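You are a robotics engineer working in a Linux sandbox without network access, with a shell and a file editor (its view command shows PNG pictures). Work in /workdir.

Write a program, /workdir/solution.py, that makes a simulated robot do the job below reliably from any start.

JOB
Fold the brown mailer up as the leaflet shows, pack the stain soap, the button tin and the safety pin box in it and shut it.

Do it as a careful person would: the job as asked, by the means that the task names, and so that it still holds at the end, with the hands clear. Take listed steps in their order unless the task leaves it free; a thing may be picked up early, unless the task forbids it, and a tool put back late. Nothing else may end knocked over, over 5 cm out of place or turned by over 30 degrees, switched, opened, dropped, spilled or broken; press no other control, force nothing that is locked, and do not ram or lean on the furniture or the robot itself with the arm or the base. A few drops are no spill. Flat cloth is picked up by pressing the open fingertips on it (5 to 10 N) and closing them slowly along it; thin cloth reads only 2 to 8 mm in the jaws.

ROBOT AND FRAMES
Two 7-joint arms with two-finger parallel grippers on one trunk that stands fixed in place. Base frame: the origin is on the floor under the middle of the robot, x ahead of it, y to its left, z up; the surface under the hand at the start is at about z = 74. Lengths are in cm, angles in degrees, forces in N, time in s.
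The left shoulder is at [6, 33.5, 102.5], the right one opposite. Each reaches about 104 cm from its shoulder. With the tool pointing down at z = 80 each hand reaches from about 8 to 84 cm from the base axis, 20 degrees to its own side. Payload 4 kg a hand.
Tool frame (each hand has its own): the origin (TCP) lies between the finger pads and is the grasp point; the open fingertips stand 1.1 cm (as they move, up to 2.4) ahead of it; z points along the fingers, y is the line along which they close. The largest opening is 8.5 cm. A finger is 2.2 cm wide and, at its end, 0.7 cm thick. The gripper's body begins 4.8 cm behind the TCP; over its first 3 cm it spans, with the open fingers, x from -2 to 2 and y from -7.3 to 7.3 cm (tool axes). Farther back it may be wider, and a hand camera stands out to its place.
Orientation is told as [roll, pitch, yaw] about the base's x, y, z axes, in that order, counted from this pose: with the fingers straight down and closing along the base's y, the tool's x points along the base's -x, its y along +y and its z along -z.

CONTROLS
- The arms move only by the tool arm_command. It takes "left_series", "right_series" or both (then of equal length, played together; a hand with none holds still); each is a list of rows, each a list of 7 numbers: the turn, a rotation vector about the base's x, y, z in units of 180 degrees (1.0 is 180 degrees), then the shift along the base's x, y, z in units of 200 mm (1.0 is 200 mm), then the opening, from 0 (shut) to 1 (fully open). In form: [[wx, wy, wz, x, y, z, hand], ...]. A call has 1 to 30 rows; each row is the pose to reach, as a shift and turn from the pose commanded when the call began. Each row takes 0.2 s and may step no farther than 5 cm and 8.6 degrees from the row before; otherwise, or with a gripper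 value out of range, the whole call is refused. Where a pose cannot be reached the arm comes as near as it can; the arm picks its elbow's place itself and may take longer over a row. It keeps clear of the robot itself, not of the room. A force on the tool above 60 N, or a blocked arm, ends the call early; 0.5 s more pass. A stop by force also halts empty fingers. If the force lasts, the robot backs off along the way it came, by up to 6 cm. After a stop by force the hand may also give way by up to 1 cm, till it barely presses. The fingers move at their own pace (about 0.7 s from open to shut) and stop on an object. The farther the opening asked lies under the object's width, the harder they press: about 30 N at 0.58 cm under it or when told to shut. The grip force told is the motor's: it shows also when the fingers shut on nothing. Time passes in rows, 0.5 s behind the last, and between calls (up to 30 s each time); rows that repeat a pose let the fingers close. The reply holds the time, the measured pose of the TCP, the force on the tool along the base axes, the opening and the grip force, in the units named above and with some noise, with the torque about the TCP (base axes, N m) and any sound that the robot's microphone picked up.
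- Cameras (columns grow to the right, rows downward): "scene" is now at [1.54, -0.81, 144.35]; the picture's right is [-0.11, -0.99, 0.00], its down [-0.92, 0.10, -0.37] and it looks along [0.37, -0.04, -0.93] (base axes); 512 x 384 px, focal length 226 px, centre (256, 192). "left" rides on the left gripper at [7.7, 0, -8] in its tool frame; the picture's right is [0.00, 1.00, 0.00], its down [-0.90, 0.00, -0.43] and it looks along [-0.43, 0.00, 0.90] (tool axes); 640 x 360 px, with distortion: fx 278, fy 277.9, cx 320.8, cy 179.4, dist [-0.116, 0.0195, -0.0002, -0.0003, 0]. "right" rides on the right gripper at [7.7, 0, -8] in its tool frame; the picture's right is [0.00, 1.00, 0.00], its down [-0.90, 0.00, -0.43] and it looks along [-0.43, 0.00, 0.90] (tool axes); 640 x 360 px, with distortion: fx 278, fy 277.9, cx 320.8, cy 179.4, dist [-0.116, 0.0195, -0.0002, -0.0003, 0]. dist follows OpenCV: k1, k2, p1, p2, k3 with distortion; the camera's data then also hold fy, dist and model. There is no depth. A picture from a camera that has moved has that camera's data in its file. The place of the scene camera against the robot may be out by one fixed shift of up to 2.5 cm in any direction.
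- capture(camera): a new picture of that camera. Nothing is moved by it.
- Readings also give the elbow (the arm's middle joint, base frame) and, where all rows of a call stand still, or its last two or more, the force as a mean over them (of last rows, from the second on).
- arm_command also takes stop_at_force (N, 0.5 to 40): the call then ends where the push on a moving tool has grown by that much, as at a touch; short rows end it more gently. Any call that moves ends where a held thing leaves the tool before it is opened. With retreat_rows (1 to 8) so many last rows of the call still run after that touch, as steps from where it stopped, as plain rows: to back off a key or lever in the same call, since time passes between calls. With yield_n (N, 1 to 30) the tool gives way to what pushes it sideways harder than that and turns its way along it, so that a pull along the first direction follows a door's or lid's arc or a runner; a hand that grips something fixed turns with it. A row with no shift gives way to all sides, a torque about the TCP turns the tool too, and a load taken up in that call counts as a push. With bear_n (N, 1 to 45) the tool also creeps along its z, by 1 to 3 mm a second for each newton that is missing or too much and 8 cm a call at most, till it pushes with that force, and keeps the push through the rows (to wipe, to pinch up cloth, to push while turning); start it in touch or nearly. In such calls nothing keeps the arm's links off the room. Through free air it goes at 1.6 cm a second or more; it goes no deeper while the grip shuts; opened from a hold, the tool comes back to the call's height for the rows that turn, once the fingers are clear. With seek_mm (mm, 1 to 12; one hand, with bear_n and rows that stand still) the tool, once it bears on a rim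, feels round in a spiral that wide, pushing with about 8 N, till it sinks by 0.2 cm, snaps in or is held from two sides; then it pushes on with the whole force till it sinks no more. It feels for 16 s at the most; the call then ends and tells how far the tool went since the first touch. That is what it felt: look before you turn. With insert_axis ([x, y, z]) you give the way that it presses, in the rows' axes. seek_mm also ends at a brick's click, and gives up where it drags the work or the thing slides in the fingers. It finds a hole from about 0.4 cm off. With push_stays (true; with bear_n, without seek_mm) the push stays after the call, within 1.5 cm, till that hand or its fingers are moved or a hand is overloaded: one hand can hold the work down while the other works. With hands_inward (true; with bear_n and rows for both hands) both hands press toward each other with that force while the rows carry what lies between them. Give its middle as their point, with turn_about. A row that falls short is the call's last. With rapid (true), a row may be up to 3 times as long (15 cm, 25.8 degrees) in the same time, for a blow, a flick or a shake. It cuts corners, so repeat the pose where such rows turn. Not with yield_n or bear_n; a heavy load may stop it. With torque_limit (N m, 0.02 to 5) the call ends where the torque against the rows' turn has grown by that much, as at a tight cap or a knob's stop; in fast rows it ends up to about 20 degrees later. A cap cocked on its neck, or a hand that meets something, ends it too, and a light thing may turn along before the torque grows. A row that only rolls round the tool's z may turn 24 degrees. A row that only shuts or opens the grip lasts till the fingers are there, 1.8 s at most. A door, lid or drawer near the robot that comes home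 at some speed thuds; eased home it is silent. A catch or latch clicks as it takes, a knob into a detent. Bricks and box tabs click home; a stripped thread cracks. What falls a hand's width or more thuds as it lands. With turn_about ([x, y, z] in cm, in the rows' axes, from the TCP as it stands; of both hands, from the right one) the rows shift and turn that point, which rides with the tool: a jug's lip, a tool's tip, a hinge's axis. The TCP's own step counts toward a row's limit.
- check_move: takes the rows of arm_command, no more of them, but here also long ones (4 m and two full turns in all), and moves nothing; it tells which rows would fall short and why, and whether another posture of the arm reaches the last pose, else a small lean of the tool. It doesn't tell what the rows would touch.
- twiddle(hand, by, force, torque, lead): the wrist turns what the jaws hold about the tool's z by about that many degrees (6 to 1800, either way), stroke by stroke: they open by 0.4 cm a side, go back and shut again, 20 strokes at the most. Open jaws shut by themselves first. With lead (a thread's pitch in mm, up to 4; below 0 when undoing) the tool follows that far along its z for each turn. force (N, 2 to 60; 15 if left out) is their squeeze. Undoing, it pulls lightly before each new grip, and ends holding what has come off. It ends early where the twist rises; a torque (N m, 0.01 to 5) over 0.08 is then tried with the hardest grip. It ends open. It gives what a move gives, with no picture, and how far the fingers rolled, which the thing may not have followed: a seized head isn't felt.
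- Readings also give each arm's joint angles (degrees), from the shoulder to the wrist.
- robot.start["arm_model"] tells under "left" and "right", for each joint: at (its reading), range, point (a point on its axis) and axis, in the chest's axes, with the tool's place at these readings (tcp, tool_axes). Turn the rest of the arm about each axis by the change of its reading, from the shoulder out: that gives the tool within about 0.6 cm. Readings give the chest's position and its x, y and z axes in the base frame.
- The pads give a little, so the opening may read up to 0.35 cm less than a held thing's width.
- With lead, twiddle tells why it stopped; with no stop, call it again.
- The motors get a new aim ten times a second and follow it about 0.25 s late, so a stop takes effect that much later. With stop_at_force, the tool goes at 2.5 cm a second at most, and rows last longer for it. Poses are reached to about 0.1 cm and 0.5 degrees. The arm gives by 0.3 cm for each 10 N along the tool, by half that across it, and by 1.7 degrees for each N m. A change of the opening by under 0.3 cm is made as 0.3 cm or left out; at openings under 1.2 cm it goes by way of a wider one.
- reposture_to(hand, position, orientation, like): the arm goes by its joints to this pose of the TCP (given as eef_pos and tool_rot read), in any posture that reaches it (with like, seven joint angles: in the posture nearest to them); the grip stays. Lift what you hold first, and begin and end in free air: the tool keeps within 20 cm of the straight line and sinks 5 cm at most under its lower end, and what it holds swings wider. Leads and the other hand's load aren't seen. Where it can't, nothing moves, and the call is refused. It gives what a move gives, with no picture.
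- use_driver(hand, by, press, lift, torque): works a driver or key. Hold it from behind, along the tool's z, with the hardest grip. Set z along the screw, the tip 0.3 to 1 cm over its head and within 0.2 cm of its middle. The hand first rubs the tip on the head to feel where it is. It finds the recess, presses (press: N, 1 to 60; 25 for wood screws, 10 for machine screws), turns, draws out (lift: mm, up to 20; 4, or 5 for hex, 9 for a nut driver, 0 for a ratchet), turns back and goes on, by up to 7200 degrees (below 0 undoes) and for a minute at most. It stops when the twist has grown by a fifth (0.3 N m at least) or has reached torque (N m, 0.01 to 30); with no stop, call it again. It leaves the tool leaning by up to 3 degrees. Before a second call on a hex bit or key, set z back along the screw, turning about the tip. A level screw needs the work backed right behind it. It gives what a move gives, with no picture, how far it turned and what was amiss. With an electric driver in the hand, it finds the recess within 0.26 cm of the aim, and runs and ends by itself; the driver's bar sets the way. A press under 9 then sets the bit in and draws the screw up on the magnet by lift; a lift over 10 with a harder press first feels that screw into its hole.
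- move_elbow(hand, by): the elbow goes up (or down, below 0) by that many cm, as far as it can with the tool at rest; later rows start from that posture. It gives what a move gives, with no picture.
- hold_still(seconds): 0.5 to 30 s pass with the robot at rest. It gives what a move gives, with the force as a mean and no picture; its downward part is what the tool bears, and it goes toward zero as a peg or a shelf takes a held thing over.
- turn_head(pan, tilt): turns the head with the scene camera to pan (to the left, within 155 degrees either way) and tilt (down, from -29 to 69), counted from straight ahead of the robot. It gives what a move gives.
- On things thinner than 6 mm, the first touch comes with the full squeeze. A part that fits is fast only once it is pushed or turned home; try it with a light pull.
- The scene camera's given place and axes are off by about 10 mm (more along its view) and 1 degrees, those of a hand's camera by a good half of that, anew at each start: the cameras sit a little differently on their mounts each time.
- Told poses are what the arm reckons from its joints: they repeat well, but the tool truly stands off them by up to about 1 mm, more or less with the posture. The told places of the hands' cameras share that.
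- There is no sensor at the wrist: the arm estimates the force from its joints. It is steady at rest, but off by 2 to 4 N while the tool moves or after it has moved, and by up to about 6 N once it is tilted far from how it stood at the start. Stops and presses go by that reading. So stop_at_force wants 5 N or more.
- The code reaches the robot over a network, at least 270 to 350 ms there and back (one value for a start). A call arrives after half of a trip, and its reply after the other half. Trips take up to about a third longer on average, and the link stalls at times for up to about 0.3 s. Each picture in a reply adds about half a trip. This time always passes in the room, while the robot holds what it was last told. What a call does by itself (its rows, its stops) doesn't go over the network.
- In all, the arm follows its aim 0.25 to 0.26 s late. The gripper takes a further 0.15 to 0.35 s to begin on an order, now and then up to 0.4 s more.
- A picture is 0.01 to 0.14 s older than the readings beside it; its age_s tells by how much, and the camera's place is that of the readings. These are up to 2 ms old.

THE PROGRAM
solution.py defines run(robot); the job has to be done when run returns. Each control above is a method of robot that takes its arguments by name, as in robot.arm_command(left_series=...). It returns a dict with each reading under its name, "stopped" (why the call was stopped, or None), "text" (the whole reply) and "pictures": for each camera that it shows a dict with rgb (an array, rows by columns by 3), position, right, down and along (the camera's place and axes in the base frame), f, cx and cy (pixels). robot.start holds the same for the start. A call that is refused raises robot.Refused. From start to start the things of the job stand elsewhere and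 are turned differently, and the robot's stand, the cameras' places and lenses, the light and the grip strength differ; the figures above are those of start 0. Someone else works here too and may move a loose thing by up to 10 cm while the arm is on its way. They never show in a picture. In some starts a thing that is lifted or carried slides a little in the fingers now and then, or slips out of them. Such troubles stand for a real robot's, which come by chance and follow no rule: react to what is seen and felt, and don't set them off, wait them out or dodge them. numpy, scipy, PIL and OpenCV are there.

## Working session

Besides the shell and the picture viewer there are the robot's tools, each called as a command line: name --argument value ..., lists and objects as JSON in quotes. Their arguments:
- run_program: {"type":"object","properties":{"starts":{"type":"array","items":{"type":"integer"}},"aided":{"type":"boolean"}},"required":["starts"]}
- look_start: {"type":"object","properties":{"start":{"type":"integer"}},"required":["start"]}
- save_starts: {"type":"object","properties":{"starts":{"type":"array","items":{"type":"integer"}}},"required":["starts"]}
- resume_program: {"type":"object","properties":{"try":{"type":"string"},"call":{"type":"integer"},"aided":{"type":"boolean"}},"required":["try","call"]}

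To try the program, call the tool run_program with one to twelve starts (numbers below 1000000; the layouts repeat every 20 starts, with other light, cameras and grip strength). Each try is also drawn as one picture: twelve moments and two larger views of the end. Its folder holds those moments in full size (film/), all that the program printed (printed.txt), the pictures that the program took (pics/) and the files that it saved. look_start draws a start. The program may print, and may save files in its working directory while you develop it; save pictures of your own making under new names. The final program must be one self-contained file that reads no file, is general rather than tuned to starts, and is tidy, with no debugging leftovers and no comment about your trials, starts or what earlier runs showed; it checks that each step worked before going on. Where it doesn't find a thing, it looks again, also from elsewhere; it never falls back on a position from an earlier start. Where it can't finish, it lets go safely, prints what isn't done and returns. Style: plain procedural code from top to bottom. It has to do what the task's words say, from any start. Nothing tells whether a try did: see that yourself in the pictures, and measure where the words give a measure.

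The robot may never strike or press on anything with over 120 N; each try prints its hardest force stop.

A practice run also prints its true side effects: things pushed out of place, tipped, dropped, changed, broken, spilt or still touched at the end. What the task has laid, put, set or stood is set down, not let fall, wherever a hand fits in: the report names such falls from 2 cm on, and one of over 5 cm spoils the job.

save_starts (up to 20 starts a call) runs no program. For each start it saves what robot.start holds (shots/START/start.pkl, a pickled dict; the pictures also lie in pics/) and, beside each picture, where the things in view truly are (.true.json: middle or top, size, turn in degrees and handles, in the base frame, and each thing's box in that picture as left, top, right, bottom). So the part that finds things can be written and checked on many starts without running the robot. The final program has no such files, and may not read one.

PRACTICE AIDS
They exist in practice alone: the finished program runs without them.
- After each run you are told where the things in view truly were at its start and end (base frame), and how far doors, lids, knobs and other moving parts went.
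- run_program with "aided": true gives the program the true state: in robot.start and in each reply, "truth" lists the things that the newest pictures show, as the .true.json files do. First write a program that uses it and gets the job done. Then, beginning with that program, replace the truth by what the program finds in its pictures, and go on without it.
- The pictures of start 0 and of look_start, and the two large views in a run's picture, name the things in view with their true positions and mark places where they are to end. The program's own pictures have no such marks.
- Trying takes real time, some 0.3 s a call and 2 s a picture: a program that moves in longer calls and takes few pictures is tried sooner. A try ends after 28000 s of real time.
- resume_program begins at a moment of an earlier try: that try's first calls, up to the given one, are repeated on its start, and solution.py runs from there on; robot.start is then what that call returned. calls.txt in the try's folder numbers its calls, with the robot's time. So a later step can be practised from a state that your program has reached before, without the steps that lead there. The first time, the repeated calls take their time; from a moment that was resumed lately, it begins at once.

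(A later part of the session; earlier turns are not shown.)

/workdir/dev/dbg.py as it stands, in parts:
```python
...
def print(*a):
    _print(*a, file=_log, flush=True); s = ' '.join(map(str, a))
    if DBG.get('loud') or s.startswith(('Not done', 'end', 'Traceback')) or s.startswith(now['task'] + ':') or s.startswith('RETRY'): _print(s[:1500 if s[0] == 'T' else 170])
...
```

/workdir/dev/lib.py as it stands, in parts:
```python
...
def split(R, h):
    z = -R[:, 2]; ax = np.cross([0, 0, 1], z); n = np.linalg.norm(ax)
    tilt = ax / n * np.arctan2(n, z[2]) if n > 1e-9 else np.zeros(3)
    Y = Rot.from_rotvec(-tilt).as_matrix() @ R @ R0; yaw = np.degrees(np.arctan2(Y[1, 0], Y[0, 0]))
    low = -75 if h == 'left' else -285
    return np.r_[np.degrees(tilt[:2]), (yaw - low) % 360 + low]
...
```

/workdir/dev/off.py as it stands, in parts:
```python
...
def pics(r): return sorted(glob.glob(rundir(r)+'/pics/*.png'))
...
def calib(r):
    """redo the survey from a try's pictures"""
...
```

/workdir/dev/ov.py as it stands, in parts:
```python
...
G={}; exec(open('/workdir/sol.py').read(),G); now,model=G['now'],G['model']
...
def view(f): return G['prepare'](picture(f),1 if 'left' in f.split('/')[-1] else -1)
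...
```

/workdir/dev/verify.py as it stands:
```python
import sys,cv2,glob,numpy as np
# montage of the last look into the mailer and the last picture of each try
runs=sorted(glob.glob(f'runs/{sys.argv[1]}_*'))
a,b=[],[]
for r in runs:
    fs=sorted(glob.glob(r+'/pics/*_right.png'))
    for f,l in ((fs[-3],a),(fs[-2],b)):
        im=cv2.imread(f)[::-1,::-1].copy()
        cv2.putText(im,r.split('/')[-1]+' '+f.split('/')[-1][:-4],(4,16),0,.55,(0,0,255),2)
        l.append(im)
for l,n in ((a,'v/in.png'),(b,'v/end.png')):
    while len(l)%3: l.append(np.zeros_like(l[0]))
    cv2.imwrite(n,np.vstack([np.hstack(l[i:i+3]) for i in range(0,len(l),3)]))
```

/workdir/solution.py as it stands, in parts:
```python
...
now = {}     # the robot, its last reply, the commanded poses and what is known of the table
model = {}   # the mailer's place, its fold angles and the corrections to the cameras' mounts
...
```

```bash
cd /workdir; python3 dev/verify.py 103; ls runs/098_start132/pics | grep right.png | tail -7 | tr '\n' ' '; python3 -c "
import cv2,numpy as np,glob
a=cv2.imread('v/in.png');b=cv2.imread('v/end.png')
t=lambda im,i:im[360*(i//3):360*(i//3+1),640*(i%3):640*(i%3+1)]
c=lambda im:im[:300,150:520]
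rows=[np.hstack([c(t(im,i)) for i in r]) for r in (range(5),range(5,10)) for im in (a,b)]
x=c(cv2.imread(sorted(glob.glob('runs/098_start132/pics/*_right.png'))[-5])[::-1,::-1])
col=np.vstack([x]+[np.zeros_like(x)]*3)
cv2.imwrite('v/both.png',cv2.resize(np.hstack([np.vstack(rows),col]),None,fx=.75,fy=.75,interpolation=cv2.INTER_AREA))"; cmp sol.py solution.py
```

```text
497_right.png 499_right.png 512_right.png 537_right.png 558_right.png 579_right.png 600_right.png 
```

View /workdir/v/both.png

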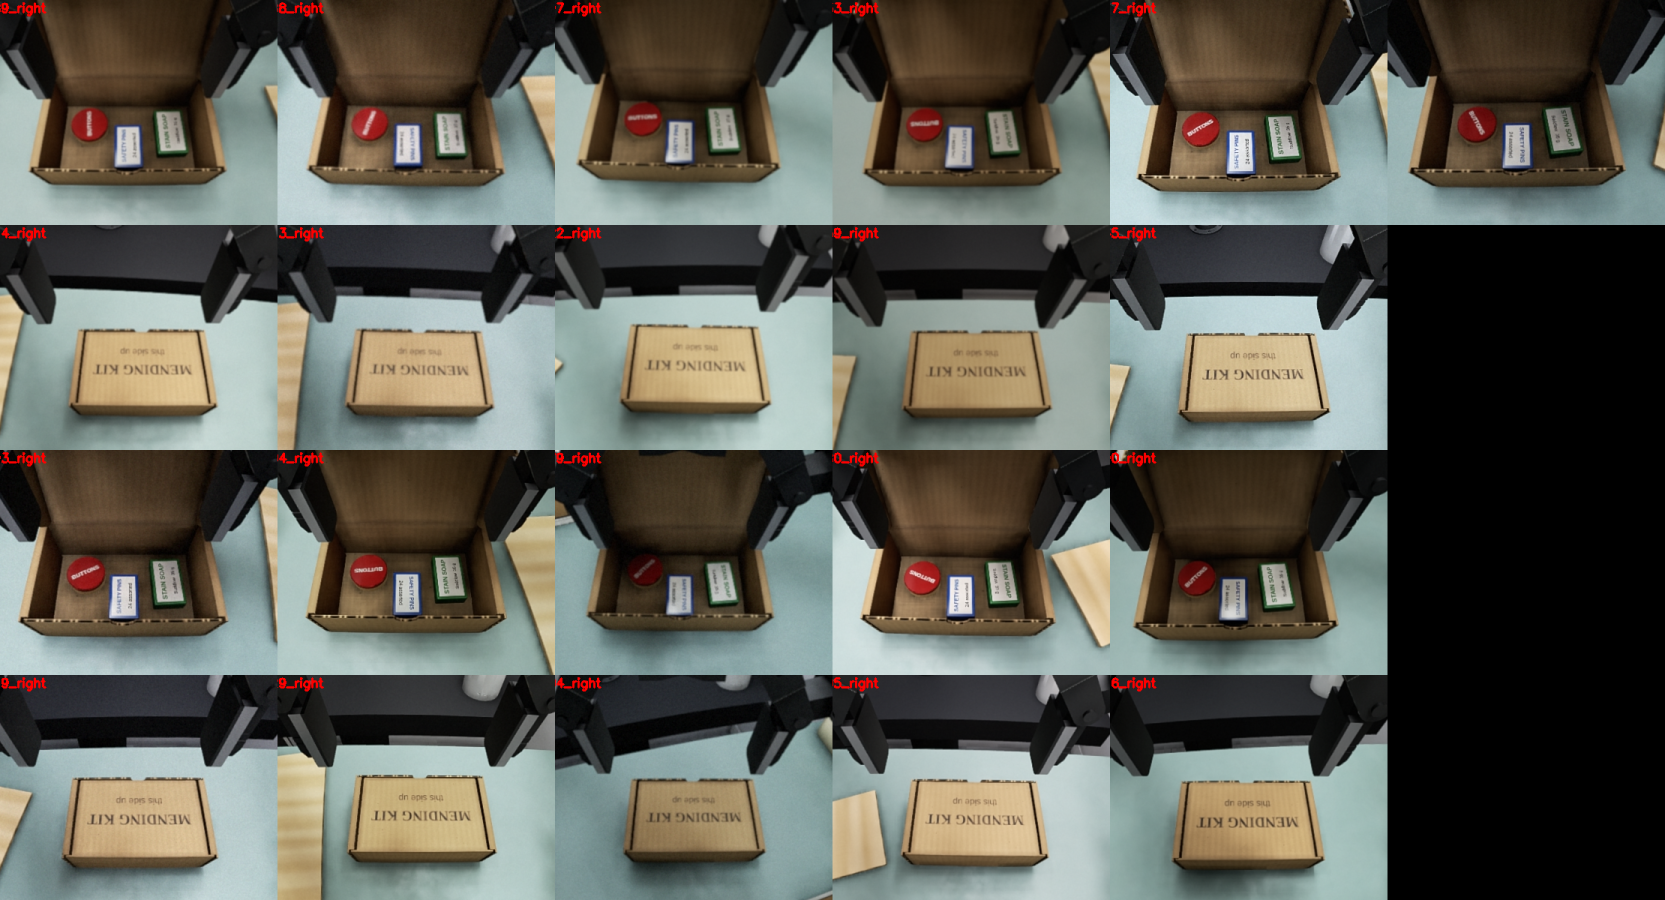

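```bash
cd /workdir; cat src_102/[a-e]_*.py | cmp - solution.py && echo "file unchanged"; grep -c "" solution.py; grep -n "open(\|pickle\|truth\|DBG" solution.py; for r in 103_start163 100_start143; do ls runs/$r/pics | grep _left.png | cut -c1-3 | tr '\n' ' '; echo; done; cat runs/10[23]_*/printed.txt
cd dev; cat > t163.py <<'EOF'
from off import *
r='103_start163'; calib(r)
fs=[f for f in pics(r) if '/000_' not in f][8:22]
now['creases']=('front','back','lid')
for a,b in zip(fs[::2],fs[1::2]):
    ok=G['locate']([view(a),view(b)]); print(a.split('/')[-1],ok,[round(float(model[k]),1) for k in('x','y','yaw','front','back','lid')])
EOF
python3 t163.py
```

```text
file unchanged
1646
000 007 009 012 014 029 034 036 039 041 056 061 063 066 068 095 142 160 183 194 212 237 260 283 309 328 352 385 397 417 433 449 451 468 476 482 498 505 512 527 534 561 
000 007 009 012 014 077 099 121 132 151 177 199 222 249 268 293 324 336 356 372 388 390 408 415 422 438 445 451 467 474 503 
packing the stain soap: stopped in row 14 (right hand): the held thing left the tool; the commanded pose is now the measured one
029_left.png True [34.6, 15.8, -1.6, 1.2, 7.4, -3.1]
034_left.png True [34.8, 15.9, -3.2, -0.5, -0.7, 0.5]
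039_left.png True [34.7, 15.9, -3.1, 5.1, -0.6, 1.1]
046_right.png True [34.5, 16.0, -3.4, 11.4, 2.2, -2.6]
051_right.png True [34.5, 16.0, -3.3, 8.7, 0.9, -0.9]
056_left.png True [34.6, 15.8, -1.5, 1.5, 8.5, -6.1]
061_left.png True [34.7, 15.9, -3.2, 0.1, -0.5, 0.4]
```

```bash
cd /workdir && cat src_102/[a-e]_*.py | cmp - solution.py && echo "identical to tested source" && wc -l solution.py && python3 -c "import ast;ast.parse(open('solution.py').read());print('parses')" && grep -nE "open\(|imwrite|imread|pickle|truth|np\.load|np\.save" solution.py; echo done
```

```text
identical to tested source
1646 solution.py
parses
done
```

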